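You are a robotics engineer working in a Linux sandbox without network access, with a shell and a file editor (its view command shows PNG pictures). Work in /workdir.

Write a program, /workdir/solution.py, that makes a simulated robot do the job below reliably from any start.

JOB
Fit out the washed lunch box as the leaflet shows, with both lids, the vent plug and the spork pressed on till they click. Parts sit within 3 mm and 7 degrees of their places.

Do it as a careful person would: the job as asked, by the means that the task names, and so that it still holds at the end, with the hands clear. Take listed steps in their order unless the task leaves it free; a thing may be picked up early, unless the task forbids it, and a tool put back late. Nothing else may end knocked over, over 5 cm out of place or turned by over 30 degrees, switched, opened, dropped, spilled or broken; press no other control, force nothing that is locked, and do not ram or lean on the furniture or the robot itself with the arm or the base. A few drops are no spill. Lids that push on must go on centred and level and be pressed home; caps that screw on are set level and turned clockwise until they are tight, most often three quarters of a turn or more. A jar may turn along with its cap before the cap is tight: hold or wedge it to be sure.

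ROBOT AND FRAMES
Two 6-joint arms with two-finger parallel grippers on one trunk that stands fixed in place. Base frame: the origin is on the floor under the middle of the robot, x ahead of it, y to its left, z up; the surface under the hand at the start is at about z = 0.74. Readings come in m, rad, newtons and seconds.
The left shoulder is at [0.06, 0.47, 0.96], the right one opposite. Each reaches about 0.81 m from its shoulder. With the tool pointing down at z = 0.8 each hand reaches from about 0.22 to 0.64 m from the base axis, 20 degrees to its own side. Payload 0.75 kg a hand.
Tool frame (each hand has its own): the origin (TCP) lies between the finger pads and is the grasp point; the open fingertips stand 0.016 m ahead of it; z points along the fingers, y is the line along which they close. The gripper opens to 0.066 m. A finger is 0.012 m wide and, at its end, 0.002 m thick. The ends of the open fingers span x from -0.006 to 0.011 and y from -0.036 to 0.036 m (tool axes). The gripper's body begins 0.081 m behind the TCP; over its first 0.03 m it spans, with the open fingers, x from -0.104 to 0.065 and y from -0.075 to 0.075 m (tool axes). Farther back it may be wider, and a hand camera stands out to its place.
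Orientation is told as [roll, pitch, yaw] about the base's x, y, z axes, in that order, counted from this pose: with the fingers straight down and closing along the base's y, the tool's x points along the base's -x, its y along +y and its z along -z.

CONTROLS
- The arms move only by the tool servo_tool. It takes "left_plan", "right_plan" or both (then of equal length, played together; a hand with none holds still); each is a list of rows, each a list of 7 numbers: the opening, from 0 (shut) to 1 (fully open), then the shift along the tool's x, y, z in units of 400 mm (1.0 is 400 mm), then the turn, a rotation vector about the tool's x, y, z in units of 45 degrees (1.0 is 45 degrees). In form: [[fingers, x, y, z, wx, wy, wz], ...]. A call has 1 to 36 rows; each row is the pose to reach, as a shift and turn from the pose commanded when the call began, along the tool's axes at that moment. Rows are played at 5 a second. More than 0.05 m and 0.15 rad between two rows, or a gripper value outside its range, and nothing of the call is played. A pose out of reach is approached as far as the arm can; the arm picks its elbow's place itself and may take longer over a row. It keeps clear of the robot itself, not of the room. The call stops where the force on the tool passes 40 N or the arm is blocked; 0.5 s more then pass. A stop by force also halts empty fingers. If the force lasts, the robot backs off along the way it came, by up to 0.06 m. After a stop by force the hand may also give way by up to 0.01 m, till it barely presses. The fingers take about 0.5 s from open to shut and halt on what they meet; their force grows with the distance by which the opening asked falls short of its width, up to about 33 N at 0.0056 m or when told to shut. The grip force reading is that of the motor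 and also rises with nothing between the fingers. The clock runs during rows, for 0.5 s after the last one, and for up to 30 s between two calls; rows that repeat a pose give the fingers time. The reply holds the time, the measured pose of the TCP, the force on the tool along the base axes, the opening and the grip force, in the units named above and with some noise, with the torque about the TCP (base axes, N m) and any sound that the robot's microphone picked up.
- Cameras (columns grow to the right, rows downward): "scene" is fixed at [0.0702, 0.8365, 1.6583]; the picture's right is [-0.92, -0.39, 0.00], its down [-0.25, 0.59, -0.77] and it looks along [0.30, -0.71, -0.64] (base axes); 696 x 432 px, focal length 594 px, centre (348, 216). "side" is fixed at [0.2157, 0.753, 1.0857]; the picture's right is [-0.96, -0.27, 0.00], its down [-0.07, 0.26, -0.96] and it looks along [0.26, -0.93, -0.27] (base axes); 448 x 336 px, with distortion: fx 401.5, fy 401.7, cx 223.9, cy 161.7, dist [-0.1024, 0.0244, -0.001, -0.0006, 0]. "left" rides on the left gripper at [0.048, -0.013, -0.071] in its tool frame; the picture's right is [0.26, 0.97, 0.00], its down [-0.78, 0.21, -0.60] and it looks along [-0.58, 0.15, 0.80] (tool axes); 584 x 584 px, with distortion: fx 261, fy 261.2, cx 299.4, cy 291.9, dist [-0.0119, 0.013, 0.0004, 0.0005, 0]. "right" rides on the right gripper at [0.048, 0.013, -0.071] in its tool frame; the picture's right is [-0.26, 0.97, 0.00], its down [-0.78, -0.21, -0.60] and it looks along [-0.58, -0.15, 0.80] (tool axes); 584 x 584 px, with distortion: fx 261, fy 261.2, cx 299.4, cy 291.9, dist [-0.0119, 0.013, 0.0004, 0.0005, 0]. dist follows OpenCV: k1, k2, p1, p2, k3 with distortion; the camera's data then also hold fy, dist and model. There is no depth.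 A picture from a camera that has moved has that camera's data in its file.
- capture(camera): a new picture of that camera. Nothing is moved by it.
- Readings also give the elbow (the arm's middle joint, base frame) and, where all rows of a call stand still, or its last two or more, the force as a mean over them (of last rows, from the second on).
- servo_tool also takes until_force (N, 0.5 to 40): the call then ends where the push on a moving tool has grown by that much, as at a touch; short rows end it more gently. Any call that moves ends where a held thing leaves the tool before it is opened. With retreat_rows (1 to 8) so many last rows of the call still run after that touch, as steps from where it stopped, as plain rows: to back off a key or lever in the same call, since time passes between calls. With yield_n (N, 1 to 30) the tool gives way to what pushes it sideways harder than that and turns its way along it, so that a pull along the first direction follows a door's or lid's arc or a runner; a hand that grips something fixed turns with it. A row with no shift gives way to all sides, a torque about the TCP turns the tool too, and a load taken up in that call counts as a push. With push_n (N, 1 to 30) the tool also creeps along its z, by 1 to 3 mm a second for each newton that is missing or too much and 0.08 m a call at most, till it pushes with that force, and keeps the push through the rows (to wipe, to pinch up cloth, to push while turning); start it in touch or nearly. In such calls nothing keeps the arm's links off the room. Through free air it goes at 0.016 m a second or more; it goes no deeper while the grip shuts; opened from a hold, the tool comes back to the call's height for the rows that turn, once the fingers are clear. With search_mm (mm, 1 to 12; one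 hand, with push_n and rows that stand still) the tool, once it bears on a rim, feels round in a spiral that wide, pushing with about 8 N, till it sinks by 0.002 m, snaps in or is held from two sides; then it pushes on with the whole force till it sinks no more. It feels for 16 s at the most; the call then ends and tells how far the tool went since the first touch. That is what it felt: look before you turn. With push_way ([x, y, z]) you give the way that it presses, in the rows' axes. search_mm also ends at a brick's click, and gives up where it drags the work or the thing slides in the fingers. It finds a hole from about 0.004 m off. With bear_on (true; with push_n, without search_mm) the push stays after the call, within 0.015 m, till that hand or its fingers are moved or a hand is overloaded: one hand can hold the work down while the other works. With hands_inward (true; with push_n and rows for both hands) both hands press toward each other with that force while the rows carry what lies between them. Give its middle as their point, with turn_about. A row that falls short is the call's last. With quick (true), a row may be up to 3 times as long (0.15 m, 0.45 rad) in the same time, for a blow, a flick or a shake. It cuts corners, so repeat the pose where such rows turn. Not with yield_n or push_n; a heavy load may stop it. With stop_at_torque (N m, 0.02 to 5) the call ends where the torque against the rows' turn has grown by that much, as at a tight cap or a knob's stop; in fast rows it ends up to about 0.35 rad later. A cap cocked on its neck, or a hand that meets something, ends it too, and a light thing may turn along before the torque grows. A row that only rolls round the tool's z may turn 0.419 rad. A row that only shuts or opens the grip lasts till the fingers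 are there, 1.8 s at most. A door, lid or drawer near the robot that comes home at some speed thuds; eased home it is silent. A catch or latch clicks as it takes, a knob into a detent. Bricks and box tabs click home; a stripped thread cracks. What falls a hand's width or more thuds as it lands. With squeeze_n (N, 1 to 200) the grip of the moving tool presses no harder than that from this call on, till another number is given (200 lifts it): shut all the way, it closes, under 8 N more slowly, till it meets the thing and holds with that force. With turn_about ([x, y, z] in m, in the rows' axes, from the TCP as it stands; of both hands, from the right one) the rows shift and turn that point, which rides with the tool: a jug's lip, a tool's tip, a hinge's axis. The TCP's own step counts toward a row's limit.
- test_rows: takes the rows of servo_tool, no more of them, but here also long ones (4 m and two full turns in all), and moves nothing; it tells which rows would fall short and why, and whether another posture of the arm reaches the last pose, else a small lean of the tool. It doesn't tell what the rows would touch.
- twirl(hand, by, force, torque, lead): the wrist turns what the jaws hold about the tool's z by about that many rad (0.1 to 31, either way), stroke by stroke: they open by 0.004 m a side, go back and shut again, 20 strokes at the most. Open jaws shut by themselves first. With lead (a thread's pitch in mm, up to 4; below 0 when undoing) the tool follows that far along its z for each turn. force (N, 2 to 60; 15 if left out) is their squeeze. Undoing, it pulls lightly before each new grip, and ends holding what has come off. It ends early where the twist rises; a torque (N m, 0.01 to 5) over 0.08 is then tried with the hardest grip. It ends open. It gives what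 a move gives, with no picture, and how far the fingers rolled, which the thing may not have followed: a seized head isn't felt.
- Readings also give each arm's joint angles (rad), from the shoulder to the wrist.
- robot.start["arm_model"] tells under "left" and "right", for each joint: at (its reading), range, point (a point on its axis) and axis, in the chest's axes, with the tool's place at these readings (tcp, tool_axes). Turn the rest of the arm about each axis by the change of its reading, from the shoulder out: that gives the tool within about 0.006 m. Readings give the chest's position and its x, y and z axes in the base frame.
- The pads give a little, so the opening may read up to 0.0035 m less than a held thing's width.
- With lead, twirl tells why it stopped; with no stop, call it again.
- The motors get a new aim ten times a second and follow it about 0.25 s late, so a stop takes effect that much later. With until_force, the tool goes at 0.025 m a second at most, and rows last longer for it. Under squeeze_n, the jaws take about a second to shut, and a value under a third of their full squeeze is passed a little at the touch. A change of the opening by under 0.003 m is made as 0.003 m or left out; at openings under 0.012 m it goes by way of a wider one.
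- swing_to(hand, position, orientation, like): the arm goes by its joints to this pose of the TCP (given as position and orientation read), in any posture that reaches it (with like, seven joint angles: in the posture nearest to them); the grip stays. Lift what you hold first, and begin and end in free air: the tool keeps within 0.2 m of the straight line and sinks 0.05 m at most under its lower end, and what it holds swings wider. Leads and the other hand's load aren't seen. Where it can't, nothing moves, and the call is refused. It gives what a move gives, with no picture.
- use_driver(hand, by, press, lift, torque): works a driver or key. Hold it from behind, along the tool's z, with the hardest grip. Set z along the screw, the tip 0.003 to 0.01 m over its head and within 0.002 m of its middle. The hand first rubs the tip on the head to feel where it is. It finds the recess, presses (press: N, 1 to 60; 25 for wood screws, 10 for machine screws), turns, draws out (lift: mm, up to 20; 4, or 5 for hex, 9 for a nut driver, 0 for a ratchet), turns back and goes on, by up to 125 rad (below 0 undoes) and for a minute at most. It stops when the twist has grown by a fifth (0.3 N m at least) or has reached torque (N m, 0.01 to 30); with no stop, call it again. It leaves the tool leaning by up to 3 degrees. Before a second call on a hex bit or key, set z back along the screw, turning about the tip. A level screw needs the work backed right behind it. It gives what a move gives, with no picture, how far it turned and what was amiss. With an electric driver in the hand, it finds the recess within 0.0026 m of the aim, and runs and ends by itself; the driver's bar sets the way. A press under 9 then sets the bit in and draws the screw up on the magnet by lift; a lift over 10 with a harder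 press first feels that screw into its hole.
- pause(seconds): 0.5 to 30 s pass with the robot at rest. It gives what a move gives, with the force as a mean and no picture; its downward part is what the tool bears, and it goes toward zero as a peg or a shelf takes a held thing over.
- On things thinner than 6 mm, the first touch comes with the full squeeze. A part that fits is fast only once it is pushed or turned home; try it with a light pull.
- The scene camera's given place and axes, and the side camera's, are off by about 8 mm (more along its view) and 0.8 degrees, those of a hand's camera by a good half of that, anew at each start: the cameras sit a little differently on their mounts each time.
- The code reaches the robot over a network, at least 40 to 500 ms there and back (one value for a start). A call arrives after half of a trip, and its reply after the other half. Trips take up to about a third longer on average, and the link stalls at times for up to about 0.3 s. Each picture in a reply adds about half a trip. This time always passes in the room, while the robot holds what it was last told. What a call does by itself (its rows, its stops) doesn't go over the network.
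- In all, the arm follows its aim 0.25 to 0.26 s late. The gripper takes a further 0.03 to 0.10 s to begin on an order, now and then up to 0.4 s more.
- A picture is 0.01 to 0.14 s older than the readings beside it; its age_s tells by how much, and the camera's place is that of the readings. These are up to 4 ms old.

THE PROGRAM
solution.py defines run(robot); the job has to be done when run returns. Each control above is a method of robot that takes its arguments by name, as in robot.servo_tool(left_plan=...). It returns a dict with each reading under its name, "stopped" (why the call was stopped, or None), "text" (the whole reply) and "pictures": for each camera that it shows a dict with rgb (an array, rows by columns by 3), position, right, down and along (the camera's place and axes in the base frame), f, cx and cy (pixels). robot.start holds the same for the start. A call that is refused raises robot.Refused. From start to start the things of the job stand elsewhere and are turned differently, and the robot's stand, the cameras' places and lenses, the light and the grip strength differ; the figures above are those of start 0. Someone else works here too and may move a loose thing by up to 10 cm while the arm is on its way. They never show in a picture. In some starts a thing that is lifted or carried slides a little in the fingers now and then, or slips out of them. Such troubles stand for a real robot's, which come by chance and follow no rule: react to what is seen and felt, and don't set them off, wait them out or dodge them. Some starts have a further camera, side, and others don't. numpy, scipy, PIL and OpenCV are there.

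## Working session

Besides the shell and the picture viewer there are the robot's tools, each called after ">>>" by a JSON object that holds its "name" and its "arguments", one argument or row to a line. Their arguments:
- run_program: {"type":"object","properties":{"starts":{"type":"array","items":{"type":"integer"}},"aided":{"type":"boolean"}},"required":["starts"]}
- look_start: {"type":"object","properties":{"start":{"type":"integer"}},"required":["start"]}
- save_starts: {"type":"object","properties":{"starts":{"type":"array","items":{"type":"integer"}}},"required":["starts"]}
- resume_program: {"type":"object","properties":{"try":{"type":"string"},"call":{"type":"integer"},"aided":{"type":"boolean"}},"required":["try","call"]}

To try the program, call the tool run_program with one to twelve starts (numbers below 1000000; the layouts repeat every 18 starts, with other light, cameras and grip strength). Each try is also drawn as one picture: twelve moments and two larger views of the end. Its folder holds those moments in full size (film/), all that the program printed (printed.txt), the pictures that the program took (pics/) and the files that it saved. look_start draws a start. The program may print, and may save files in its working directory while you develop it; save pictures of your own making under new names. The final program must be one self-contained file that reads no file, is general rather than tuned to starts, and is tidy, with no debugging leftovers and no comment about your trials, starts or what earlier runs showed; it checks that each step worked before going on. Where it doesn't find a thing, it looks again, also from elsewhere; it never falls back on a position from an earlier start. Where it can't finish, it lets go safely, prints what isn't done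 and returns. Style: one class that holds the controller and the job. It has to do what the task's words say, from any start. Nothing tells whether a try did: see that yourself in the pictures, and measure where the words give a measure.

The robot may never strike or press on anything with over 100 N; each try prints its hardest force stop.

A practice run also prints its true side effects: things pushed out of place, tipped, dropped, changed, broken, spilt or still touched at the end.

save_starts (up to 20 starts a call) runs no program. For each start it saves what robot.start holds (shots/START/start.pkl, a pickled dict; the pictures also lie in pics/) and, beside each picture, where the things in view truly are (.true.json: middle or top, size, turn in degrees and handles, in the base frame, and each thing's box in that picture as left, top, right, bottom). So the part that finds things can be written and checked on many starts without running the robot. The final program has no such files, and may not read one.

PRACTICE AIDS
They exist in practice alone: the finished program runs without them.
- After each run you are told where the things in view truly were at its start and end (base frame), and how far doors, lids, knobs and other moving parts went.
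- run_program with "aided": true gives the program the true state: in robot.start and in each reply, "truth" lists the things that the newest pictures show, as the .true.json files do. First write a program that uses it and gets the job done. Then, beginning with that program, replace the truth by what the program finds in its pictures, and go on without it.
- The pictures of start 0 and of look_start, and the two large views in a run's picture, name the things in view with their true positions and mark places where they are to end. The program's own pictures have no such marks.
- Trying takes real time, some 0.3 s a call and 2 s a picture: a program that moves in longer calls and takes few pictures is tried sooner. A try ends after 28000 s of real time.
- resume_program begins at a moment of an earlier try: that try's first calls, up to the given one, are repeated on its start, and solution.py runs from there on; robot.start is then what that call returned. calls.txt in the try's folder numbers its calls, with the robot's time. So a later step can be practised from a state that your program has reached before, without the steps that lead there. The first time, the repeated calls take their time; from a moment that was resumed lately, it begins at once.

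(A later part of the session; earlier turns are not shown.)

```bash
cd /workdir; cat src/a_head.py src/b2_const.py src/b_shapes.py
```

```text
"""Fit out the lunch box as its leaflet shows.

Poses are 4 x 4 matrices in metres. The shapes of the things are given in millimetres, in frames
at the middle of their undersides. The hand cameras fit these shapes to the pictures; the same
fits tell how far the arms truly are from their readings.
"""
from copy import copy
from types import SimpleNamespace

import cv2
import numpy as np
from numpy.linalg import inv, norm
from scipy.optimize import least_squares
from scipy.spatial.distance import cdist

MM = 0.001
DEG = np.pi / 180
TABLE = 0.74
HANDS = ("left", "right")

# ---------------------------------------------------------------- geometry


def turn(vector):
    """Rotation matrices of rotation vectors."""
    vector = np.asarray(vector, float)
    angle = norm(vector, axis=-1)[..., None, None]
    cross = np.cross(np.eye(3), vector[..., None, :])
    return (np.eye(3) + np.sinc(angle / np.pi) * cross
            + 0.5 * np.sinc(angle / (2 * np.pi)) ** 2 * cross @ cross)


def turn_of(matrix):
    """Rotation vector of a rotation by less than half a turn."""
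    axis = 0.5 * (matrix[[2, 0, 1], [1, 2, 0]] - matrix[[1, 2, 0], [2, 0, 1]])
    return axis / np.sinc(np.arctan2(norm(axis), 0.5 * (np.trace(matrix) - 1)) / np.pi)


def about(axis, angle):
    """Rotation about the x (0), y (1) or z (2) axis."""
    return turn(np.multiply.outer(angle, np.eye(3)[axis]))


def frame(rotation=np.eye(3), position=(0, 0, 0)):
    shape = np.broadcast_shapes(np.shape(rotation)[:-2], np.shape(position)[:-1])
    pose = np.zeros(shape + (4, 4))
    pose[..., :3, :3], pose[..., :3, 3], pose[..., 3, 3] = rotation, position, 1
    return pose


def level(x, y, z=TABLE, yaw=0.0):
    return frame(about(2, yaw), np.stack(np.broadcast_arrays(x, y, z), -1))


def nudge(step):
    """Pose of a shift and a rotation vector."""
    return frame(turn(step[3:]), step[:3])


def step_of(pose):
    return np.r_[pose[:3, 3], turn_of(pose[:3, :3])]


def raised(pose, height):
    return frame(position=(0, 0, height)) @ pose


def apply(pose, points):
    return points @ np.swapaxes(pose[..., :3, :3], -1, -2) + pose[..., None, :3, 3]


def yaw_of(pose):
    return np.arctan2(pose[..., 1, 0], pose[..., 0, 0])


def lean_of(pose):
    return np.arccos(np.clip(pose[..., 2, 2], -1, 1))


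def flatten(pose, z=None):
    return level(pose[0, 3], pose[1, 3], pose[2, 3] if z is None else z, yaw_of(pose))


def wrap(angle):
    return (angle + np.pi) % (2 * np.pi) - np.pi


def ramp(value, low, high):
    return np.clip((value - low) / (high - low), 0, 1)


# ---------------------------------------------------------------- arms

SHOULDER = {"left": np.array([0.06, 0.47, 0.96]), "right": np.array([0.06, -0.47, 0.96])}
UPPER_ARM, UPPER_BEND, FOREARM, WRIST_TO_TOOL = np.hypot(0.3, 0.06), np.arctan2(0.06, 0.3), 0.3, 0.1997
JOINT_LOW = np.array([-1.6, -1.1, 0.42, -1.7, 0.25, -2.75])
JOINT_HIGH = np.array([1.6, 1.195, 3.0, 1.7, 2.1, 2.75])
STIFFNESS = np.array([80.0, 390, 320, 45, 105, 50])
CORRECTION = np.array([4, 0.01, 0.01, 5, 6, 10]) / 1000
DOWN = np.diag([-1.0, 1, -1])
FULL_OPENING = 0.066
PAD = np.array([0.0034, 0, 0.016])      # middle of the fingertips in the tool frame


def tool_pose(hand, joints):
    """Waist, shoulder, elbow, forearm roll, wrist pitch and tool roll to the tool's pose."""
    q = np.moveaxis(joints, -1, 0)
    waist = about(2, q[0])
    forearm = waist @ about(1, q[1] + q[2])
    tool = forearm @ about(2, q[3]) @ about(1, q[4]) @ about(2, q[5])
    upper = waist @ about(1, q[1] + UPPER_BEND)
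    return frame(tool, SHOULDER[hand] + UPPER_ARM * upper[..., 2] + FOREARM * forearm[..., 2]
                 + WRIST_TO_TOOL * tool[..., 2])


def joints_of(hand, pose):
    """Inverse of tool_pose; out of reach the elbow comes out nearly straight."""
    x, y, z = np.moveaxis(pose[..., :3, 3] - WRIST_TO_TOOL * pose[..., :3, 2] - SHOULDER[hand], -1, 0)
    bend = (x * x + y * y + z * z - UPPER_ARM ** 2 - FOREARM ** 2) / (2 * UPPER_ARM * FOREARM)
    waist, elbow = np.arctan2(y, x), np.arccos(np.clip(bend, -1, 0.98))
    shoulder = (np.arctan2(np.hypot(x, y), z)
                - np.arctan2(FOREARM * np.sin(elbow), UPPER_ARM + FOREARM * np.cos(elbow)))
    wrist = about(1, -shoulder - elbow) @ about(2, -waist) @ pose[..., :3, :3]
    return np.stack([waist, shoulder - UPPER_BEND, elbow + UPPER_BEND,
                     np.arctan2(wrist[..., 1, 2], wrist[..., 0, 2]), lean_of(wrist),
                     np.arctan2(wrist[..., 2, 1], -wrist[..., 2, 0])], -1)


def jacobian(hand, joints, point):
    """Shift of a point of the tool, and its turn, by each joint."""
    pose, moved = tool_pose(hand, joints), tool_pose(hand, joints + 1e-6 * np.eye(6))
    return np.array([np.r_[(each - pose)[:3] @ np.r_[point, 1], turn_of(each[:3, :3] @ pose[:3, :3].T)]
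                     for each in moved]).T / 1e-6


def pointing(yaw, lean=0.0, toward=0.0):
    """Tool down and turned by yaw, with the fingertips then leant toward an azimuth."""
    return about(2, toward) @ about(1, -lean) @ about(2, yaw - toward) @ DOWN


def finger(opening, side, part):
    """Corners of a finger's tapered end, or of its root, in the tool frame."""
    sections = {"end": ((16, -1.6, 8.3, 0, 1.8), (-24, -15.4, 16.6, 3.6, 18.4)),
                "shank": ((-24, -15.4, 16.6, 1, 18.4), (-45, -21, 22, 1, 26)),
                "root": ((-33, 10, 19, 0, 21), (-40, 10, 25, 0, 23), (-47, -21, 28, 0, 26),
                         (-62, -21, 28, 0, 34))}[part]
    return np.array([(x * MM, side * (opening / 2 + y * MM), z * MM) for z, x0, x1, y0, y1 in sections
                     for x in (x0, x1) for y in (y0, y1)])


def grid(x, y, z):
    return np.stack(np.meshgrid(x, y, z), -1).reshape(-1, 3) * MM


GRIPPER_BODY = np.vstack([grid(np.linspace(-104, 65, 10), np.linspace(-75, 75, 9), -81),
                          grid((45, 65), (-30, -10, 10, 30), -60), grid((-104, 65), (-75, 0, 75), (-111, -135))])


def gripper(opening):
    """Points on the gripper's underside, and how much room each needs."""
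    corners = np.array([finger(opening, side, part) for side in (-1, 1) for part in ("end", "shank")])
    points = np.linspace(corners[:, :4], corners[:, 4:], 7)
    points = np.linspace(points[..., :2, :], points[..., 2:, :], 3).reshape(-1, 3)
    return np.vstack([points, GRIPPER_BODY]), np.r_[np.zeros(len(points)), np.full(len(GRIPPER_BODY), 0.008)]


def gap_between(giver, taker):
    """How far two grippers at these poses stay apart when one passes a divider to the other."""
    (first, first_room), (second, second_room) = gripper(0.044), gripper(0.034)
    return (cdist(apply(giver, first), apply(taker, second)) - first_room[:, None] - second_room).min()


# ---------------------------------------------------------------- shapes

# hue, its tolerance (degrees), and the saturations between which a pixel comes to count
COLOURS = {"teal": (180, 18, 0.1, 0.5), "pale teal": (176, 26, 0.09, 0.2),
           "green": (72, 16, 0.4, 0.6), "yellow": (44, 7.5, 0.55, 0.7),
           "blue": (215, 14, 0.25, 0.45), "red": (5, 9, 0.35, 0.55),
           "orange": (24, 9, 0.5, 0.66), "wood": (31, 9, 0.25, 0.4), "pink": (343, 12, 0.17, 0.32)}


def circle(radius, z, x=0, y=0):
    angle = np.linspace(0, 2 * np.pi, 40, endpoint=False)
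    return np.c_[x + radius * np.cos(angle), y + radius * np.sin(angle), np.full(40, z)] * MM


def rounded(half_x, half_y, radius, z, x=0, y=0):
    angle = (np.arange(4)[:, None] + np.linspace(0, 1, 5)).ravel() * np.pi / 2
    corner = np.repeat([(1, 1), (-1, 1), (-1, -1), (1, -1)], 5, 0) * (half_x - radius, half_y - radius)
    return np.c_[corner + radius * np.c_[np.cos(angle), np.sin(angle)] + (x, y), np.full(20, z)] * MM


def pillow(half_x, half_y, radius, low, high, x=0):
    """A block with all its edges rounded."""
    return np.vstack([rounded(half_x - radius * (1 - c), half_y - radius * (1 - c), radius * c, z, x)
                      for c, s in ((1, 0), (0.87, 0.5), (0.5, 0.87), (0.02, 1))
                      for z in (low + radius * (1 - s), high - radius * (1 - s))])


def block(x, y, z):
    """Corners of a block from its ranges."""
    return np.array([(a, b, c) for a in x for b in y for c in z], float) * MM


def lump(colour, *points):
    """A convex piece, seen by its outline."""
    return SimpleNamespace(colour=colour, points=np.vstack(points), inner=False, facing=1)


def inlay(colour, *points):
    """A convex piece that is seen within the thing's outline."""
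    return SimpleNamespace(colour=colour, points=np.vstack(points), inner=True, facing=1)


def hole(colour, *points):
    """An opening, seen by the colour round it."""
    return SimpleNamespace(colour=colour, points=np.vstack(points), inner=True, facing=-1)


def shape(pieces, solids, symmetry, glass=()):
    """Solids are blocks that hide and obstruct, glass only obstructs; symmetry is the least turn
    that changes nothing."""
    bounds = np.array([(solid.min(0), solid.max(0)) for solid in (*solids, *glass)])
    turns = frame(about(2, np.arange(0, 360, symmetry or 15) * DEG))
    return SimpleNamespace(pieces=pieces, solids=bounds, opaque=bounds[:len(solids)], symmetry=symmetry, turns=turns,
                           size=bounds[:, 1].max(0) - bounds[:, 0].min(0))

ROW_UNITS = np.array([0.4] * 3 + [np.pi / 4] * 3)
MOUNT_SPREAD = np.array([3 * MM, 3 * MM, 7 * MM, 0.4 * DEG, 0.4 * DEG, 0.4 * DEG])
MOUNT_FLOOR = np.array([0.3 * MM, 0.3 * MM, 0.4 * MM, 0.12 * DEG, 0.12 * DEG, 0.12 * DEG])
ERROR_SPREAD = np.r_[np.array([1.2, 0.4, 0.4, 4, 2.5, 0.8]) * DEG, 6 * MM, 6 * MM, 4 * MM, MOUNT_SPREAD]
SIGHTING_FLOOR = np.array([0.4 * MM, 0.4 * MM, 0.4 * MM, 0.15 * DEG, 0.15 * DEG, 0.15 * DEG])
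STANDING = np.array([10 * MM, 10 * MM, 0.7 * MM, 0.3 * DEG, 0.3 * DEG, 10 * DEG])
LOOSE = np.array([20 * MM, 20 * MM, 20 * MM, 5 * DEG, 5 * DEG, 10 * DEG])

FEET = {"long divider": (0.01,), "short divider": (0.01,), "spork": (0.012, 0)}
WORKSPACE = np.array([(0.2, -0.62), (0.74, 0.48)])
CALIBRATION_VIEWS = ((0, 10, 0.2), (-80, 20, 0.2), (-140, 10, 0.24), (140, 25, 0.24), (70, 10, 0.2), (0, 35, 0.22))
LOW_VIEWS = np.array([frame(pointing(yaw, 40 * DEG, yaw), about(2, yaw) @ (-back, 0, height))
                      for yaw in np.arange(0, 360, 20) * DEG for back, height in ((0.03, 0.045), (0.06, 0.08))])
SAFE_HEIGHT = 0.9
UPRIGHT = np.eye(3)
MEETINGS = np.array([frame(about(2, yaw * DEG) @ about(0, tilt * DEG), (x, y, 0.92))
                     for x in (0.28, 0.34, 0.4) for y in (-0.06, 0, 0.06)
                     for yaw in range(0, 360, 15) for tilt in (-54, -45, -36, 36, 45, 54)])
STAND_EDGE = np.array([0.185, 0.865])       # x and z of the upper front edge
LEAFLET_WIDTH, LEAFLET_SLOPE = 0.42, 0.4
PARKED = {hand: frame(pointing(0), (0.36, SHOULDER[hand][1], 1.02)) for hand in HANDS}
LIFT = 0.03
DRAG = 0.06
ROOM = {"rack": 0.012, "lid": 0.012, "long divider": 0.012, "short divider": 0.012}
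BLEEDING = 0.3
UNMOVED = np.array([1.5 * MM, 1.5 * MM, 0.7 * MM, 0.3 * DEG, 0.3 * DEG, 1 * DEG])
IN_HAND = np.array([0.4 * MM, 0.3 * MM, 0.3 * MM, 0.3 * DEG, 0.3 * DEG, 0.3 * DEG])
GUIDED = np.array([0.7 * MM, 0.4 * MM, 1.0 * MM, 0.7 * DEG, 1.5 * DEG, 0.3 * DEG])
SEATED = np.array([1.5 * MM, 1.5 * MM, 0.5 * MM, 0.2 * DEG, 0.2 * DEG, 2 * DEG])
PICKED = np.array([1.2 * MM, 0.6 * MM, 0.8 * MM, 0.6 * DEG, 0.7 * DEG, 0.7 * DEG])
SLIPPED = np.array([1.0 * MM, 0.3 * MM, 1.0 * MM, 0.1 * DEG, 0.7 * DEG, 0.1 * DEG])
PASSED = np.array([2 * MM, 2 * MM, 2 * MM, 0.4 * DEG, 0.4 * DEG, 0.4 * DEG])
ROW6 = np.array([MM] * 3 + [DEG] * 3)  #dev

def divider(colour, half, *ribs):
    plate = block((-half, half), (-1.5, 1.5), (0, 36))
    tab = np.vstack([block((-17, 17), (-1.5, 1.5), (36,)), block((-13, 13), (-1.5, 1.5), (48,))])
    return shape([lump(colour, piece) for piece in (plate, tab, *ribs)], [plate, tab, *ribs],
                 360 if ribs else 180)


SHAPES = {
    "box": shape(
        [lump("teal", rounded(93, 59, 9.8, 60), rounded(93, 59, 9.5, 4.8)),
         hole("teal", circle(23.2, 11.8, 49, -29), circle(23.2, 4, 49, -29))],
        [block((-93, 93), y, (0, 60)) for y in ((-59, -56.5), (56.5, 59))]
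        + [block(x, (-59, 59), (0, 60)) for x in ((-93, -90.5), (90.5, 93))]
        + [block((2, 14), y, (0, 45)) for y in ((-57, -50), (50, 57))] + [block((84, 91), (-6, 6), (0, 45))], 360),
    "pot": shape([lump("white", circle(19, 40)), hole("white", circle(16, 40))],
                 [block((-19, 19), (-19, 19), (0, 40))], 0),
    "pot lid": shape([lump("red", circle(22.5, 0), circle(22.5, 12))],
                     [block((-21, 21), (-21, 21), (0, 12))], 0),
    "long divider": divider("green", 55.5, block((-4.5, 4.5), (-7.5, -1.5), (0, 36))),
    "short divider": divider("yellow", 39.5),
    "ice pack": shape([lump("blue", pillow(21, 47, 4, 0, 22))], [block((-21, 21), (-47, 47), (0, 22))], 180),
    "lid": shape(
        [lump("teal", rounded(36, 6.9, 3.5, 11.5), pillow(36, 6.9, 3.7, 26, 34)),
         lump("teal", circle(10, 10, 0, 36), circle(10, 18.4, 0, 36))]
        + [lump("teal", block((x - 4.9, x + 4.9), (-36 + 7.6 * side, -36 + 10 * side), (10, 16.2)))
           for x in (-48, 8) for side in (-1, 1)]
        + [lump("teal", block((71.2 * side, 74 * side), (-43, -29), (10, 16))) for side in (-1, 1)]
        + [lump("pale teal", block((-80, 80), (51.1 * side, 55.6 * side), (5.8,))) for side in (-1, 1)]
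        + [lump("pale teal", block((85.1 * side, 89.6 * side), (-46, 46), (5.8,))) for side in (-1, 1)],
        [block((-36, 36), (-7, 7), (10, 34)), block((-7, 7), (29, 43), (10, 18))], 360,
        glass=[block((-95, 95), (-61, 61), (6, 10))]),
    "plug": shape([lump("pink", circle(10, 8.7), circle(10, 20)), lump("pink", circle(3.5, 0), circle(5.5, 2), circle(5.5, 9))],
                  [block((-10, 10), (-10, 10), (9, 20))], 0),
    "spork": shape(
        [lump("orange", pillow(48.3, 6.4, 3.1, 4.8, 11.5, -21.7)),
         lump("orange", *(block((x,), (-y, y), z) for x, y, z in (
             (24.3, 6.5, (0, 7.3)), (38, 14.6, (1,)), (51, 15.9, (3.5,)), (70, 12.2, (2.5,)))))],
        [block((-70, 25), (-6.4, 6.4), (5, 11)), block((25, 70), (-16, 16), (0, 6))], 360),
    "rack": shape([lump("wood", block((-62, 62), (-45, 45), (0, 10)))],
                  [block((-62, 62), (-45, 45), (0, 10))], 180,
                  glass=[block((x - 9, x + 9), (y - 8, y + 8), (10, 30)) for x in (-30, 30) for y in (-22, 22)]),
}
RING_TOP = [inlay("grey", circle(23.2, 11.8, 49, -29)), hole("grey", circle(20.9, 11.8, 49, -29))]
VEILED_BOX = [lump("tint", SHAPES["box"].pieces[0].points)]


def pinches(*spots, most=45):
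    """Tool poses that pinch a thing at (x, y, z), closing across a yaw, with every lean up to the most."""
    leans = np.arange(-most, most + 1, 5) * DEG
    return np.concatenate([frame(pointing(yaw * DEG, leans, yaw * DEG), np.array(spot) * MM)
                           for *spot, yaw in spots]) @ frame(position=(0, 0, 0.003) - PAD)


def handling(width, gap, release, *spots, most=45):
    """How wide a thing is at its grips, and how much wider the fingers open to take it and to let it go."""
    return SimpleNamespace(width=width * MM, gap=gap * MM, release=release * MM, sink=0,
                           grips=pinches(*spots, most=most))


def by_the_edges(*places):
    """Grips across the height of a divider that lies on either face, at these places along it.
    The fingers sink on till they touch what it lies on."""
    how = handling(36, 12, 8, (0, 0, 3, 0), (0, 0, 3, 180), most=35)
    how.sink = 6 * MM
    how.grips = np.concatenate([frame(about(0, face * DEG), np.array((side * x, 0, 18)) * MM) @ how.grips
                                for x in places for side in (-1, 1) for face in (-90, 90)])
    return how


HANDLING = {
    "box": handling(2.5, 16, 9, *((x, y, 44, yaw) for x in (-40, -16, 34) for y in (-57.8, 57.8) for yaw in (0, 180)),
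                    *((x, y, 44, yaw) for x, y in ((-91.8, 0), (91.8, 26)) for yaw in (-90, 90))),
    "pot": handling(38, 16, 8, (0, 0, 26, 0)),
    "pot lid": handling(45, 14, 8, (0, 0, 5.5, 0)),
    "long divider": handling(9, 16, 8, (0, -3, 27, 0), (0, -3, 27, 180)),
    "short divider": handling(3, 16, 9, (0, 0, 35, 0)),
    "ice pack": handling(42, 14, 5, (0, 0, 12, 90)),
    "lid": handling(14, 16, 10, (0, 0, 18, 0), (0, 0, 18, 180)),
    "plug": handling(20, 16, 8, (0, 0, 14, 0)),
    "spork": handling(13, 14, 8, (-14, 0, 6.5, 0), (-14, 0, 6.5, 180)),
}
# for the parts that can fall over
RIGHTING = {"long divider": by_the_edges(30, 44), "short divider": by_the_edges(28),
            "plug": handling(20, 16, 8, (0, 0, 13, 90), most=145)}


def resting(name, tilt):
    """A part tipped about its x axis, with its middle over the origin and its lowest point at that height."""
    corners = apply(frame(about(0, tilt)), np.vstack([piece.points for piece in SHAPES[name].pieces]))
    return frame(about(0, tilt), (0, -(corners[:, 1].max() + corners[:, 1].min()) / 2, -corners[:, 2].min()))


def seat(host, x, y, z, yaw, stops, within, skew=0, drop=0, clicks=False):
    """A part's place in its host; the heights above it at which it is lined up, and under which it
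    has entered. A part as long as its gap passes the rim skewed. One for whose grip there is no room
    is let go in its guides, and drops."""
    return SimpleNamespace(host=host, pose=level(x * MM, y * MM, z * MM, yaw * DEG), stops=np.array(stops) * MM,
                           within=within * MM, skew=skew * DEG, drop=drop * MM, clicks=clicks)


def presses(x, top, every):
    """Tool poses, every so many degrees round, whose fingertips first touch a part's top at x."""
    tools = pinches(*((x, 0, top, yaw) for yaw in range(90, 450, every)))
    return tools @ frame(position=np.outer(np.sign(tools[:, 2, 0].round(3)), (5 * MM, 0, 0)) - (0, 0, 3 * MM))


# in the leaflet's order
SEATS = {
    "pot": seat("box", 49, -29, 4, 0, (66, 16), 4),
    "pot lid": seat("pot", 0, 0, 32, 0, (35, 16), 4, clicks=True),
    "long divider": seat("box", 8, 0, 4, 90, (64, 51), 18, skew=16, drop=9),
    "short divider": seat("box", 50, 0, 4, 0, (64, 52), 22, skew=20, drop=13),
    "ice pack": seat("box", -43, 0, 4, 0, (66, 18), 4),
    "lid": seat("box", 0, 0, 54.5, 0, (45, 14), 4, clicks=True),
    "plug": seat("lid", 0, 36, 10, 0, (30, 14), 7.2, clicks=True),
    "spork": seat("lid", 0, -36, 10, 0, (30, 15), 5, clicks=True),
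}
PRESSING = {name: presses(x, top, every) for name, x, top, every in (
    ("pot lid", 0, 12, 30), ("long divider", 0, 48, 180), ("short divider", 0, 48, 180),
    ("lid", 0, 34, 30), ("plug", 0, 20, 30), ("spork", -14, 11.5, 90))}
DIVIDERS = ("long divider", "short divider")
SMALL_PARTS = ("pot", "pot lid", "ice pack", "plug")
```

```bash
cd /workdir; cat src/c_core.py
```

```text
class LunchBoxJob:
    def __init__(self, robot):
        self.robot = robot
        self.reading = robot.start
        self.arms = {hand: self.new_arm(hand) for hand in HANDS}
        self.where = {}             # last known poses of the loose things
        self.lying = {}             # how they rest: their poses over a level frame on the table
        self.fitted = {}            # poses of the fitted parts in the box
        self.handled = set()        # things that have been in the fingers, and so may have fallen
        self.handling = dict(HANDLING)
        self.sightings = []         # poses of the box in the hand cameras, for the calibration
        self.snaps = 0              # clicks heard so far
        self.pushes = dict.fromkeys(SEATS, 0)       # how often each part was pressed since it was put in
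        self.clicked = set()        # parts that were heard to click home
        self.done = []              # parts that were seen to sit in their places
        self.mishaps = []           # poses of the tools at setbacks
        self.mapped, self.maps = None, {}       # the picture last searched for colours, and its colour maps
        self.leaflet = self.table_edge = self.rack_home = None

    def note(self, *words):  #dev
        print(f"[{len(self.robot.calls)}]", *(np.round(w / (ROW6 if len(w) == 6 else MM), 1) if isinstance(w, np.ndarray) else round(w, 2) if isinstance(w, float) else w for w in words))  #dev

    def new_arm(self, hand):
        """Errors are 6 joint offsets, a shift of the shoulder and 6 of the camera's mount."""
        pose = self.read_pose(hand)
        return SimpleNamespace(
            aim=joints_of(hand, pose), adrift=True, goal=pose, opening=self.reading[hand + "_width"],
            held=None, grip=None, source=None, in_view=0,
            mount=inv(pose) @ self.picture_pose(self.robot.start["pictures"][hand]),
            cast=np.ones(3, np.float32), errors=np.zeros(15), mount_seen=np.zeros(6), mount_weight=np.diag(1 / MOUNT_SPREAD))

    # ------------------------------------------------------------ readings and true poses

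    def read_pose(self, hand):
        roll, pitch, yaw = self.reading[hand + "_orientation"]
        return frame(about(2, yaw) @ about(1, pitch) @ about(0, roll) @ DOWN, self.reading[hand + "_position"])

    @staticmethod
    def picture_pose(picture):
        u, _, v = np.linalg.svd(np.stack([picture["right"], picture["down"], picture["along"]], 1))
        return frame(u @ v, picture["position"])

    def true_pose(self, hand, joints, errors=None):
        errors = self.arms[hand].errors if errors is None else errors
        return frame(position=errors[6:9]) @ tool_pose(hand, joints + errors[:6])

    def joints_for(self, hand, pose):
        """The joint readings at which the tool truly has this pose."""
        errors = self.arms[hand].errors
        return joints_of(hand, frame(position=-errors[6:9]) @ pose) - errors[:6]

    def joints(self, hand):
        return joints_of(hand, self.read_pose(hand))

    def tool(self, hand):
        return self.true_pose(hand, self.joints(hand))

    def camera(self, view):
        arm = self.arms[view.hand]
        return self.true_pose(view.hand, view.joints) @ arm.mount @ nudge(arm.errors[9:])

    def slack(self, hand, pose):
        """How far the joints stay from their limits; negative out of reach."""
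        joints = self.joints_for(hand, pose)
        return np.minimum(joints - JOINT_LOW, JOINT_HIGH - joints).min(-1)

    # ------------------------------------------------------------ motion

    def play(self, hand, path, opening=None, **options):
        """Command a list of joint positions; tells whether it ran to its end."""
        arm = self.arms[hand]
        arm.opening = arm.opening if opening is None else opening
        for first in range(0, len(path), 36):
            batch = np.array(path[first:first + 36])
            rows = [[min(arm.opening / FULL_OPENING, 1.0), *(step_of(step) / ROW_UNITS).tolist()]
                    for step in inv(tool_pose(hand, arm.aim)) @ tool_pose(hand, batch)]
            self.reading = self.robot.servo_tool(**{hand + "_plan": rows}, **options)
            self.snaps += self.reading["text"].count("snap")
            if "heard" in self.reading["text"]: self.note(self.reading["text"][self.reading["text"].index("heard"):])  #dev
            arm.aim = batch[-1]
            if self.reading["stopped"]:
                self.note("STOPPED", self.reading["stopped"])  #dev
                for each in HANDS:
                    self.lose_aim(each)
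                if arm.held and "left the tool" in self.reading["stopped"]:
                    raise RuntimeError(f"the {arm.held} slipped out of the fingers")
                return False
            if "out of reach" in self.reading["text"]:
                self.note("SHORT")  #dev
                self.lose_aim(hand)
                return False
        return True

    def lose_aim(self, hand):
        """After a stop of either hand, or a row that fell short, the commanded pose can only be guessed."""
        arm, now = self.arms[hand], self.joints(hand)
        arm.aim, arm.goal, arm.adrift = now - self.lag(hand, now, 0), self.tool(hand), True

    def anchor(self, hand):
        """Make sure of the commanded pose by an absolute move to it."""
        aim = tool_pose(hand, self.arms[hand].aim)
        tilt = aim[:3, :3] @ DOWN
        orientation = [np.arctan2(tilt[2, 1], tilt[2, 2]), -np.arcsin(tilt[2, 0]), yaw_of(tilt)]
        self.reading = self.robot.swing_to(hand=hand, position=aim[:3, 3].tolist(),
                                           orientation=[float(angle) for angle in orientation])
        self.arms[hand].adrift = False

    def follow(self, hand, waypoints, stride=0.04, **options):
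        """Go through joint positions in rows that are short enough, and come to rest."""
        path = [self.arms[hand].aim]
        for waypoint in waypoints:
            line = tool_pose(hand, np.linspace(path[-1], waypoint, 9))
            steps = np.array([step_of(step) for step in inv(line[:-1]) @ line[1:]])
            rows = 8 * max(norm(steps[:, :3], axis=1).max() / stride, norm(steps[:, 3:], axis=1).max() / 0.135)
            path += list(np.linspace(path[-1], waypoint, int(rows) + 2)[1:])
        return self.play(hand, path[1:] + path[-1:], **options)

    @staticmethod
    def lag(hand, joints, direction):
        """How far the joints trail their aims when they move this way; most where they lift the arm."""
        lever = norm(tool_pose(hand, joints)[:2, 3] - SHOULDER[hand][:2])
        return (np.array([0, 0.003 + 0.035 * lever, 0.008, 0, 0.002, 0])
                - np.sign(direction) * np.array([0.002, 0.005 + 0.019 * lever, 0.005, 0.002, 0.002, 0.002]))

    def move(self, hand, *goals):
        """Go by the joints through free air."""
        arm, waypoints = self.arms[hand], []
        last = self.joints(hand)
        lag = np.clip(last - arm.aim, self.lag(hand, last, 1), self.lag(hand, last, -1))
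        for goal in goals:
            joints = self.joints_for(hand, goal)
            lag = lag + ramp(abs(joints - last), 0.002, 0.008) * (self.lag(hand, joints, joints - last) - lag)
            waypoints.append(joints - lag)
            last = joints
        arm.goal = goals[-1]
        if not self.follow(hand, waypoints) or norm(self.miss(hand)[:3]) > 0.045:
            self.lose_aim(hand)
            raise RuntimeError(f"the {hand} arm was held up on its way")
        if arm.adrift:
            self.anchor(hand)

    def rise(self, hand, height, steer=0, axes=UPRIGHT):
        """Go straight up or down the last of the axes from where the tool is, taking up the joints' play first."""
        arm, now, tool = self.arms[hand], self.joints(hand), self.tool(hand)
        heights = np.linspace(0, height, 2 + int(abs(height) / 0.012))
        path = self.joints_for(hand, frame(position=np.outer(heights, axes[:, 2])) @ tool)
        way = np.sign(path[-1] - path[0]) * (abs(path[-1] - path[0]) > 0.002)
        play = way * np.maximum(way * (now - self.lag(hand, now, way) - arm.aim) - 0.002, 0)
        return self.follow(hand, arm.aim + steer + play + path[int(abs(play).max() < 0.005):] - path[0])

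    def relax(self, hand):
        """Stop pushing, and stay."""
        arm, now = self.arms[hand], self.joints(hand)
        arm.goal = self.tool(hand)
        self.follow(hand, [now - self.lag(hand, now, 0)])

    def working_point(self, hand):
        """The middle of the held thing's underside, or else of the fingertips, in the tool frame."""
        arm = self.arms[hand]
        return inv(arm.grip)[:3, 3] if arm.held else PAD

    def miss(self, hand, axes=UPRIGHT):
        """Shift of the working point and turn that would bring the tool to its goal, in these axes."""
        goal, tool = self.arms[hand].goal, self.tool(hand)
        shift = (goal - tool)[:3] @ np.r_[self.working_point(hand), 1]
        return np.r_[shift @ axes, turn_of(goal[:3, :3] @ tool[:3, :3].T) @ axes]

    def steering(self, hand, axes):
        """The step of the waist and the wrist, which have little play, that brings the tool over its goal."""
        weights = 1 / np.array([0.2 * MM, 0.2 * MM, np.inf, 0.8 * DEG, 0.8 * DEG, 0.2 * DEG])
        slopes = weights[:, None] * np.kron(np.eye(2), axes.T) @ jacobian(hand, self.joints(hand), self.working_point(hand))
        miss = self.miss(hand, axes)
        step = np.linalg.solve(slopes.T @ slopes + np.diag(CORRECTION ** -2), slopes.T @ (weights * miss))
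        return np.clip(step, -0.025, 0.025) * (0.6 + 0.4 * ramp(norm(miss[:2]), 1.5 * MM, 4 * MM))

    def lower(self, hand, goal, tolerance, stride=0.015, axes=UPRIGHT):
        """Come down the last of the axes onto a goal, steering on the way; false if the tool is held up."""
        arm, resting, behind = self.arms[hand], False, 0.0
        arm.goal, free = goal, min(self.reading[hand + "_wrist_force"] @ axes[:, 2], 3)
        for _ in range(40):
            miss = self.miss(hand, axes)
            height, off = -miss[2], max(norm(miss[:2]), 0.1 * abs(miss[5])) / tolerance
            if height > 0.002 and off < 1.3 + height / 0.006:
                step = min(stride, max(height - 0.006, 0.003), height - 0.0005)
                if not self.rise(hand, -step, self.steering(hand, axes), axes):
                    return False
                short, force = step - height - self.miss(hand, axes)[2], self.reading[hand + "_wrist_force"] @ axes[:, 2]
                resting, behind = False, max(0.0, 0.8 * behind + short)
                self.note("    down", self.miss(hand, axes), self.reading[hand + "_wrist_force"])  #dev
                if behind > 0.008 or (behind > 0.0025 and force > free + 4):
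                    return False
                free = force if behind < 0.001 else free
            elif off > 1:
                now, step = self.joints(hand), self.steering(hand, axes)
                step[1:3] = 0 if resting else (now - self.lag(hand, now, 0) - arm.aim)[1:3]
                self.follow(hand, [arm.aim + step])
                resting, tolerance = True, 1.08 * tolerance
            else:
                break
        self.note("  lowered", _, self.miss(hand, axes))  #dev
        return True

    def approach(self, hand, goal, tolerance, stride=0.015):
        """Get over a goal through free air, and come down onto it."""
        self.arms[hand].goal = goal
        miss = self.miss(hand)
        if norm(miss[:2]) > 0.005 or norm(miss[3:]) > 2.5 * DEG or miss[2] > 0.003:
            self.move(hand, self.within_reach(hand, raised(goal, max(0.01, -miss[2]))))
        return self.lower(hand, goal, tolerance, stride)

    def set_opening(self, hand, opening, **options):
        self.play(hand, [self.arms[hand].aim] * 2, opening, **options)
        return self.reading[hand + "_width"]

    # ------------------------------------------------------------ pictures

    def look(self, hand):
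        """A white-balanced picture of the hand's camera, with the fingers masked."""
        picture = self.robot.capture(camera=hand)["pictures"][hand]
        return self.view_of(hand, picture, self.reading[hand + "_width"])  #dev

    def view_of(self, hand, picture, opening):  #dev
        opening = self.reading[hand + "_width"]
        image = picture["rgb"].astype(np.float32)
        grey = image[::4, ::4].reshape(-1, 3)
        grey = grey[(np.ptp(grey, axis=1) < 0.25 * grey.max(1)) & (grey.min(1) > 40) & (grey.max(1) < 230)]
        if len(grey) > 2500:
            self.arms[hand].cast = np.median(grey / grey.mean(1, keepdims=True), 0)
        image = cv2.GaussianBlur(image / self.arms[hand].cast, (0, 0), 0.7)
        view = SimpleNamespace(
            hand=hand, image=image, hsv=cv2.cvtColor(image, cv2.COLOR_RGB2HSV), opening=opening,
            joints=self.joints(hand),
            focal=np.array([picture["f"], picture.get("fy", picture["f"])]),
            centre=np.array([picture["cx"], picture["cy"]]) - 0.5, distortion=picture.get("dist", np.zeros(5)))
        self.mask_fingers(view)
        return view

    def mask_fingers(self, view):
        arm = self.arms[view.hand]
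        seen_from = inv(arm.mount @ nudge(arm.errors[9:]))
        fingers = [apply(seen_from, finger(view.opening, side, part))
                   for side in (-1, 1) for part in ("end", "shank", "root")]
        view.fingers = cv2.dilate(self.paint(view, fingers), np.ones((7, 7), np.uint8))

    @staticmethod
    def project(view, points):
        """Pixels of points in the camera's frame."""
        x, y = np.moveaxis(points[..., :2] / np.maximum(points[..., 2:], 0.004), -1, 0)
        k1, k2, p1, p2, k3 = view.distortion
        square = np.minimum(x * x + y * y, 3)
        radial = 1 + square * (k1 + square * (k2 + square * k3))
        return view.centre + view.focal * np.stack([x * radial + 2 * p1 * x * y + p2 * (square + 2 * x * x),
                                                    y * radial + 2 * p2 * x * y + p1 * (square + 2 * y * y)], -1)

    def ground(self, view, pixels, height):
        """Where the rays of these pixels meet a level plane."""
        camera = self.camera(view)
        rays = np.c_[(pixels - view.centre) / view.focal, np.ones(len(pixels))]
        for _ in range(2):
            rays[:, :2] += (pixels - self.project(view, rays)) / view.focal
        rays = rays @ camera[:3, :3].T
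        return camera[:3, 3] + rays * ((height - camera[2, 3]) / np.minimum(rays[:, 2:], -0.05))

    def paint(self, view, lumps):
        """Mask of convex point sets in the camera's frame."""
        mask = np.zeros(view.image.shape[:2], np.uint8)
        for points in lumps:
            corners = np.round(8 * self.project(view, points)).astype(np.int32)
            cv2.fillConvexPoly(mask, cv2.convexHull(corners), 1, shift=3)
        return mask

    @staticmethod
    def sample(image, pixels):
        pixels = pixels.astype(np.float32).reshape(len(pixels), -1, 2)
< truncated lines 276-279 >
...d blurred pixels."""
        if view is not self.mapped:
            self.mapped, self.maps = view, {}
        if (colour, lenient) not in self.maps:
            hue, saturation, value = cv2.split(view.hsv)
            if colour == "white":
                around = cv2.morphologyEx(value, cv2.MORPH_OPEN, np.ones((13, 13), np.uint8))
                match = ramp(saturation, 0.33, 0.23) * (1 if lenient else ramp(value / (around + 5), 1.1, 1.4))
            else:
                middle, tolerance, pale, full = COLOURS[colour]
                more, less = (12, 0.7) if lenient else (0, 1)
                match = (ramp(abs((hue - middle + 180) % 360 - 180) - more, 1.3 * tolerance, 0.7 * tolerance)
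                         * ramp(saturation, less * pale, less * full) * ramp(saturation * value, 4, 9))
            self.maps[colour, lenient] = match.astype(np.float32)
        return self.maps[colour, lenient]

    # ------------------------------------------------------------ fitting shapes to pictures

    def outline(self, view, points, seen_from):
        """Points every few pixels along a convex piece's outline, their pixels and outward normals."""
        local = apply(seen_from, points)
        hull = cv2.convexHull(np.float32(1000 * local[:, :2] / np.maximum(local[:, 2:], 0.004)), returnPoints=False)
        corners = points[np.r_[hull[:, 0], hull[0]]]
        length = norm(np.diff(np.clip(self.project(view, apply(seen_from, corners)), -600, 1200), axis=0), axis=1)
        marks = np.r_[0, np.cumsum(length)]
        along = np.arange(1.5, marks[-1], 3.0)
        index = np.searchsorted(marks, along) - 1
        edge = corners[index + 1] - corners[index]
        spots = corners[index] + edge * ((along - marks[index]) / length[index])[:, None]
        pixels = self.project(view, apply(seen_from, spots))
        tangent = self.project(view, apply(seen_from, spots + 0.01 * edge)) - pixels
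        normals = tangent[:, ::-1] * (1, -1) / (norm(tangent, axis=1, keepdims=True) + 1e-12)
        inside = ((pixels > 5) & (pixels < np.array(view.image.shape[1::-1]) - 6)).all(1)
        inside &= apply(seen_from, spots)[:, 2] > 0.01
        return spots[inside], pixels[inside], normals[inside]

    def scene(self):
        """Poses of all things, the held ones too."""
        held = {arm.held: self.tool(hand) @ inv(arm.grip) for hand, arm in self.arms.items() if arm.held}
        things = {**self.where, **held}
        return {**things, **{name: things["box"] @ pose for name, pose in self.fitted.items()}}

    @staticmethod
    def hidden(eye, points, scene):
        """Which points lie behind a solid; a solid does not hide its own surface."""
        behind = np.zeros(len(points), bool)
        for name, pose in scene.items():
            low, high = SHAPES[name].opaque[:, None, 0] - MM, SHAPES[name].opaque[:, None, 1] + MM
            start, ends = apply(inv(pose), eye[None]), apply(inv(pose), points)
            near, far = (low - start) / (ends - start + 1e-12), (high - start) / (ends - start + 1e-12)
            enters, leaves = np.minimum(near, far).max(-1), np.maximum(near, far).min(-1)
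            behind |= ((enters < leaves) & (leaves > 0) & (leaves < 1)).any(0)
        return behind

    def find_edges(self, view, pixels, normals, colour, reach):
        """How far along each normal the colour ends, to a fraction of a pixel; nan where it does not."""
        steps = np.arange(-reach - 3, reach + 3.1, 0.5)
        line = pixels[:, None] + normals[:, None] * steps[:, None]
        profile, offsets, rows = self.sample(view.image, line), steps[6:-6], np.arange(len(pixels))
        closeness = np.exp(-0.5 * (offsets / reach) ** 2)

        def drop(values):
            return values[:, 4:-8] - values[:, 8:-4]

        if colour in COLOURS:
            match = sum(self.sample(self.colour_map(view, colour, lenient), line) for lenient in (False, True))
            score, least = (match[:, 1:-11] + match[:, 3:-9] - match[:, 9:-3] - match[:, 11:-1]) / 2, 0.35
            best = np.argmax(score * closeness, 1)
            contrast = profile[rows, best + 1] - profile[rows, best + 11]
            slope = drop(np.einsum("nkc,nc->nk", profile, contrast - contrast.mean(1, keepdims=True)))
        else:
            shade = profile.mean(-1) + 15
            slope, least = -drop(shade) / shade[:, 6:-6], 0.06
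            if colour == "white":
                slope = np.max([-slope, 0.6 * slope, -drop(self.sample(view.hsv[..., 1].copy(), line))], 0)
            elif colour == "grey":
                slope, least = drop(profile[..., 0]) / (profile[:, 6:-6, 0] + 8), 0.12
            elif colour == "tint":
                slope, least = drop(profile @ (-1, 0.5, 0.5) / shade), 0.012
            score, best = slope, np.argmax(slope * closeness, 1)
        peak = np.argmax(np.where(abs(offsets - offsets[best, None]) < 1.6, slope, -np.inf), 1)
        peak = np.clip(peak, 1, len(offsets) - 2)
        before, top, after = (slope[rows, peak + k] for k in (-1, 0, 1))
        offset = offsets[peak] + 0.5 * np.clip(0.5 * (before - after) / np.minimum(before - 2 * top + after, -1e-9), -1, 1)
        return np.where(score[rows, best] > least, offset, np.nan)

    def match(self, view, pieces, pose, reach, scene):
        """Visible outline points of the pieces, the edges found for them, their normals and pieces.
        A thing of the scene that has no pose is the one that is being fitted; it can hide its inner pieces."""
        camera = self.camera(view)
        seen_from, found = inv(camera) @ pose, [np.zeros((0, 8))]
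        lumps = [apply(seen_from, piece.points) for piece in pieces if not piece.inner]
        body = self.paint(view, lumps).astype(np.float32)
        for number, piece in enumerate(pieces):
            spots, pixels, normals = self.outline(view, piece.points, seen_from)
            if not piece.colour or not len(spots):
                continue
            screens = {name: pose if own is None else own for name, own in scene.items() if own is not None or piece.inner}
            clear = ~self.hidden(camera[:3, 3], apply(pose, spots), screens)
            if piece.colour != "dark":
                clear &= self.sample(view.fingers, pixels)[:, 0] == 0
            if not piece.inner:
                clear &= self.sample(body, pixels + 2.5 * normals)[:, 0] < 0.5
            spots, pixels, normals = spots[clear], pixels[clear], normals[clear] * piece.facing
            if len(spots):
                edges = pixels + normals * self.find_edges(view, pixels, normals, piece.colour, reach)[:, None]
                found.append(np.c_[spots, edges, normals, np.full(len(spots), number)])
        return np.split(np.vstack(found), [3, 5, 7], axis=1)

    def fit_pieces(self, view, pieces, pose, spread, scene, pivot=None, reaches=(8, 4, 2.5, 2.5)):
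        """Refine a pose on the picture's edges. Spread is how far it may be off along and about the
        pivot's axes; a seventh unknown is how far the colour bleeds over the outline. Support is the
        share of the visible outline that agrees with the result."""
        pivot = flatten(pose) if pivot is None else pivot
        seen_from, inner = inv(self.camera(view)) @ pivot, inv(pivot) @ pose
        step, spread = np.zeros(7), np.r_[spread, BLEEDING]
        for reach in reaches:
            spots, edges, normals, numbers = self.match(view, pieces, pivot @ nudge(step[:6]) @ inner, reach, scene)
            for _ in range(4):
                steps = step + 1e-6 * np.eye(8, 7, -1)
                trials = np.array([seen_from @ nudge(each[:6]) @ inner for each in steps])
                misses = ((self.project(view, apply(trials, spots)) - edges) * normals).sum(-1) + steps[:, 6:]
                miss, slopes = np.nan_to_num(misses[0], nan=99), np.nan_to_num(misses[1:] - misses[0]) / 1e-6
                weight = 1 / (1 + (miss / max(0.7, reach / 3)) ** 2) ** 2
                weight /= 0.25 * max(1, weight.sum() / 60)
                information = slopes * weight @ slopes.T + np.diag(spread ** -2)
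                step = step - np.linalg.solve(information, slopes @ (weight * miss) + step / spread ** 2)
                step[6] = np.clip(step[6], -2.5 * BLEEDING, 2.5 * BLEEDING)
        count, covariance = int((abs(miss) < 1.1).sum()), inv(information)[:6, :6]
        fit = SimpleNamespace(pose=pivot @ nudge(step[:6]) @ inner, covariance=covariance,
                              doubt=np.sqrt(np.diag(covariance)), count=count, support=count / (len(miss) + 2),
                              step=step[:6])
        fit.merit = count * fit.support - 0.25 * np.sum((step / spread) ** 2)
        vars(fit).update(agrees=abs(miss) < 1.1, numbers=numbers[:, 0], edges=edges, bleed=step[6])  #dev
        return fit

    def fit(self, view, name, pose, spread=STANDING, **options):
        """Fit a thing's shape. The ring in the box is fitted by its top while the pot is brought to it,
        as its wall then mirrors the floor, and is left out once the pot stands in it."""
        pieces = SHAPES[name].pieces
        if name == "box" and (self.fitted or self.arms[view.hand].held == "pot"):
            pieces = pieces[:1] + ([] if self.fitted else RING_TOP)
        return self.fit_pieces(view, pieces, pose, spread, {**self.scene(), name: None}, **options)

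    def slide_over(self, view, name, pose, radius):
        """Shift a thing's silhouette over the picture; returns the best score and pose."""
        seen_from, pieces = inv(self.camera(view)) @ pose, SHAPES[name].pieces
        colour = pieces[0].colour
        lumps = [apply(seen_from, piece.points) for piece in pieces if not piece.inner and piece.colour == colour]
        body = self.paint(view, lumps)
        x, y, width, height = cv2.boundingRect(cv2.dilate(body, np.ones((9, 9), np.uint8)))
        if body.sum() < 30:
            return 0, pose
        holes = [apply(seen_from, piece.points) for piece in pieces if piece.inner]
        body = (body & ~self.paint(view, holes))[y:y + height, x:x + width]
        template = (1.7 * body - 0.7 * cv2.dilate(body, np.ones((7, 7), np.uint8))).astype(np.float32)
        centre = pieces[0].points.mean(0, keepdims=True)
        middle = apply(seen_from, centre)
        pad = int(np.clip(radius * view.focal[0] / max(middle[0, 2], 0.03), 3, 80))
        evidence = np.pad((2 * ramp(self.colour_map(view, colour), 0.1, 0.6) - 1) * (1 - view.fingers), pad)
        scores = cv2.matchTemplate(evidence[y:y + height + 2 * pad, x:x + width + 2 * pad], template, cv2.TM_CCORR)
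        _, score, _, corner = cv2.minMaxLoc(scores)
        pixel = self.project(view, middle)
        start, end = self.ground(view, np.vstack([pixel, pixel + np.array(corner) - pad]), apply(pose, centre)[0, 2])
        return score / abs(template).sum(), frame(position=end - start) @ pose

    def search(self, view, name, pose, radius, yaws=(0,), spread=STANDING):
        """Fit a thing that may be off by this radius and by these turns."""
        guesses = [self.slide_over(view, name, pose @ frame(about(2, yaw)), radius) for yaw in yaws]
        best = self.slide_over(view, name, max(guesses, key=lambda guess: guess[0])[1], radius / 3)[1]
        return max((self.fit(view, name, guess, spread) for guess in (pose, best)), key=lambda fit: fit.merit)

    # ------------------------------------------------------------ calibration

    def calibrate_camera(self, views):
        """Tell where the camera sits on its mount from the outlines of the open fingers."""
        arm, opening = self.arms[views[0].hand], views[0].opening
        view = SimpleNamespace(**{**vars(views[0]), "image": np.mean([view.image for view in views], 0)})
        ends = [lump("dark", finger(opening, side, "end")) for side in (-1, 1)]
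        shanks = [lump(None, finger(opening, side, "shank")) for side in (-1, 1)]
        seen_from, camera = inv(arm.mount), self.camera(view)
        spots, _, normals = map(np.vstack, zip(*(self.outline(view, end.points, seen_from) for end in ends)))
        spots, normals = spots[spots[:, 2] > -0.018][::2], normals[spots[:, 2] > -0.018][::2]
        shifts = np.mgrid[-8:9, -8:9, -18:19:2].reshape(3, -1).T * MM
        pixels, shade = self.project(view, apply(seen_from, spots) - shifts[:, None]), view.image.mean(-1)
        contrast = self.sample(shade, pixels + 2.5 * normals) - self.sample(shade, pixels - 2.5 * normals)
        tool = camera @ frame(position=-shifts[np.clip(contrast, -20, 20).mean(1).argmax()]) @ seen_from
        fit = self.fit_pieces(view, ends + shanks, tool, MOUNT_SPREAD, {}, pivot=camera, reaches=(4, 3, 2.5))
        if fit.support > 0.55:
            arm.mount_weight = np.linalg.cholesky(inv(fit.covariance + np.diag(MOUNT_FLOOR ** 2))).T
            arm.mount_seen = arm.errors[9:] = step_of(seen_from @ inv(fit.pose) @ camera)
        for view in views:
            self.mask_fingers(view)

    def note_box(self, view, fit):
        """Keep a good sighting of the box on the table for the calibration."""
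        if fit.support > 0.6 and fit.count > 80:
            self.sightings.append(SimpleNamespace(
                hand=view.hand, joints=view.joints, box=inv(self.camera(view)) @ fit.pose,
                doubt=np.hypot(2 * fit.doubt, SIGHTING_FLOOR)))

    def calibrate(self):
        """Find the arms' errors: in every sighting the box stands level on the table, and from one
        sighting to the next it stays where it is, unless somebody has moved it."""
        seen = self.sightings
        if not seen:
            return
        joints, boxes, doubt = (np.array([getattr(s, key) for s in seen]) for key in ("joints", "box", "doubt"))
        link_doubt = np.hypot(doubt[1:], doubt[:-1])[:, [0, 1, 5]]

        def misses(scaled):
            poses, priors = np.zeros_like(boxes), []
            for hand, errors in zip(HANDS, scaled.reshape(2, -1) * ERROR_SPREAD):
                arm, own = self.arms[hand], np.array([s.hand == hand for s in seen])
                poses[own] = self.true_pose(hand, joints[own], errors) @ arm.mount @ nudge(errors[9:]) @ boxes[own]
                priors += [errors[:9] / ERROR_SPREAD[:9], arm.mount_weight @ (errors[9:] - arm.mount_seen)]
            unlevel = np.c_[poses[:, 2, 3] - TABLE, poses[:, 2, 1], poses[:, 2, 0]] / doubt[:, 2:5]
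            moves = inv(poses[:-1]) @ poses[1:]
            moved = np.c_[moves[:, :2, 3], np.sin(2 * yaw_of(moves)) / 2] / link_doubt
            data = np.vstack([unlevel, moved])
            size = norm(data, axis=1, keepdims=True) / softness + 1e-9
            return np.concatenate([(data * np.sqrt(np.log1p(size ** 2)) / size).ravel()] + priors)

        scaled = np.concatenate([self.arms[hand].errors / ERROR_SPREAD for hand in HANDS])
        for softness in (10, 2):
            scaled = least_squares(misses, scaled, max_nfev=12).x
        for hand, errors in zip(HANDS, scaled.reshape(2, -1) * ERROR_SPREAD):
            self.arms[hand].errors = errors
```

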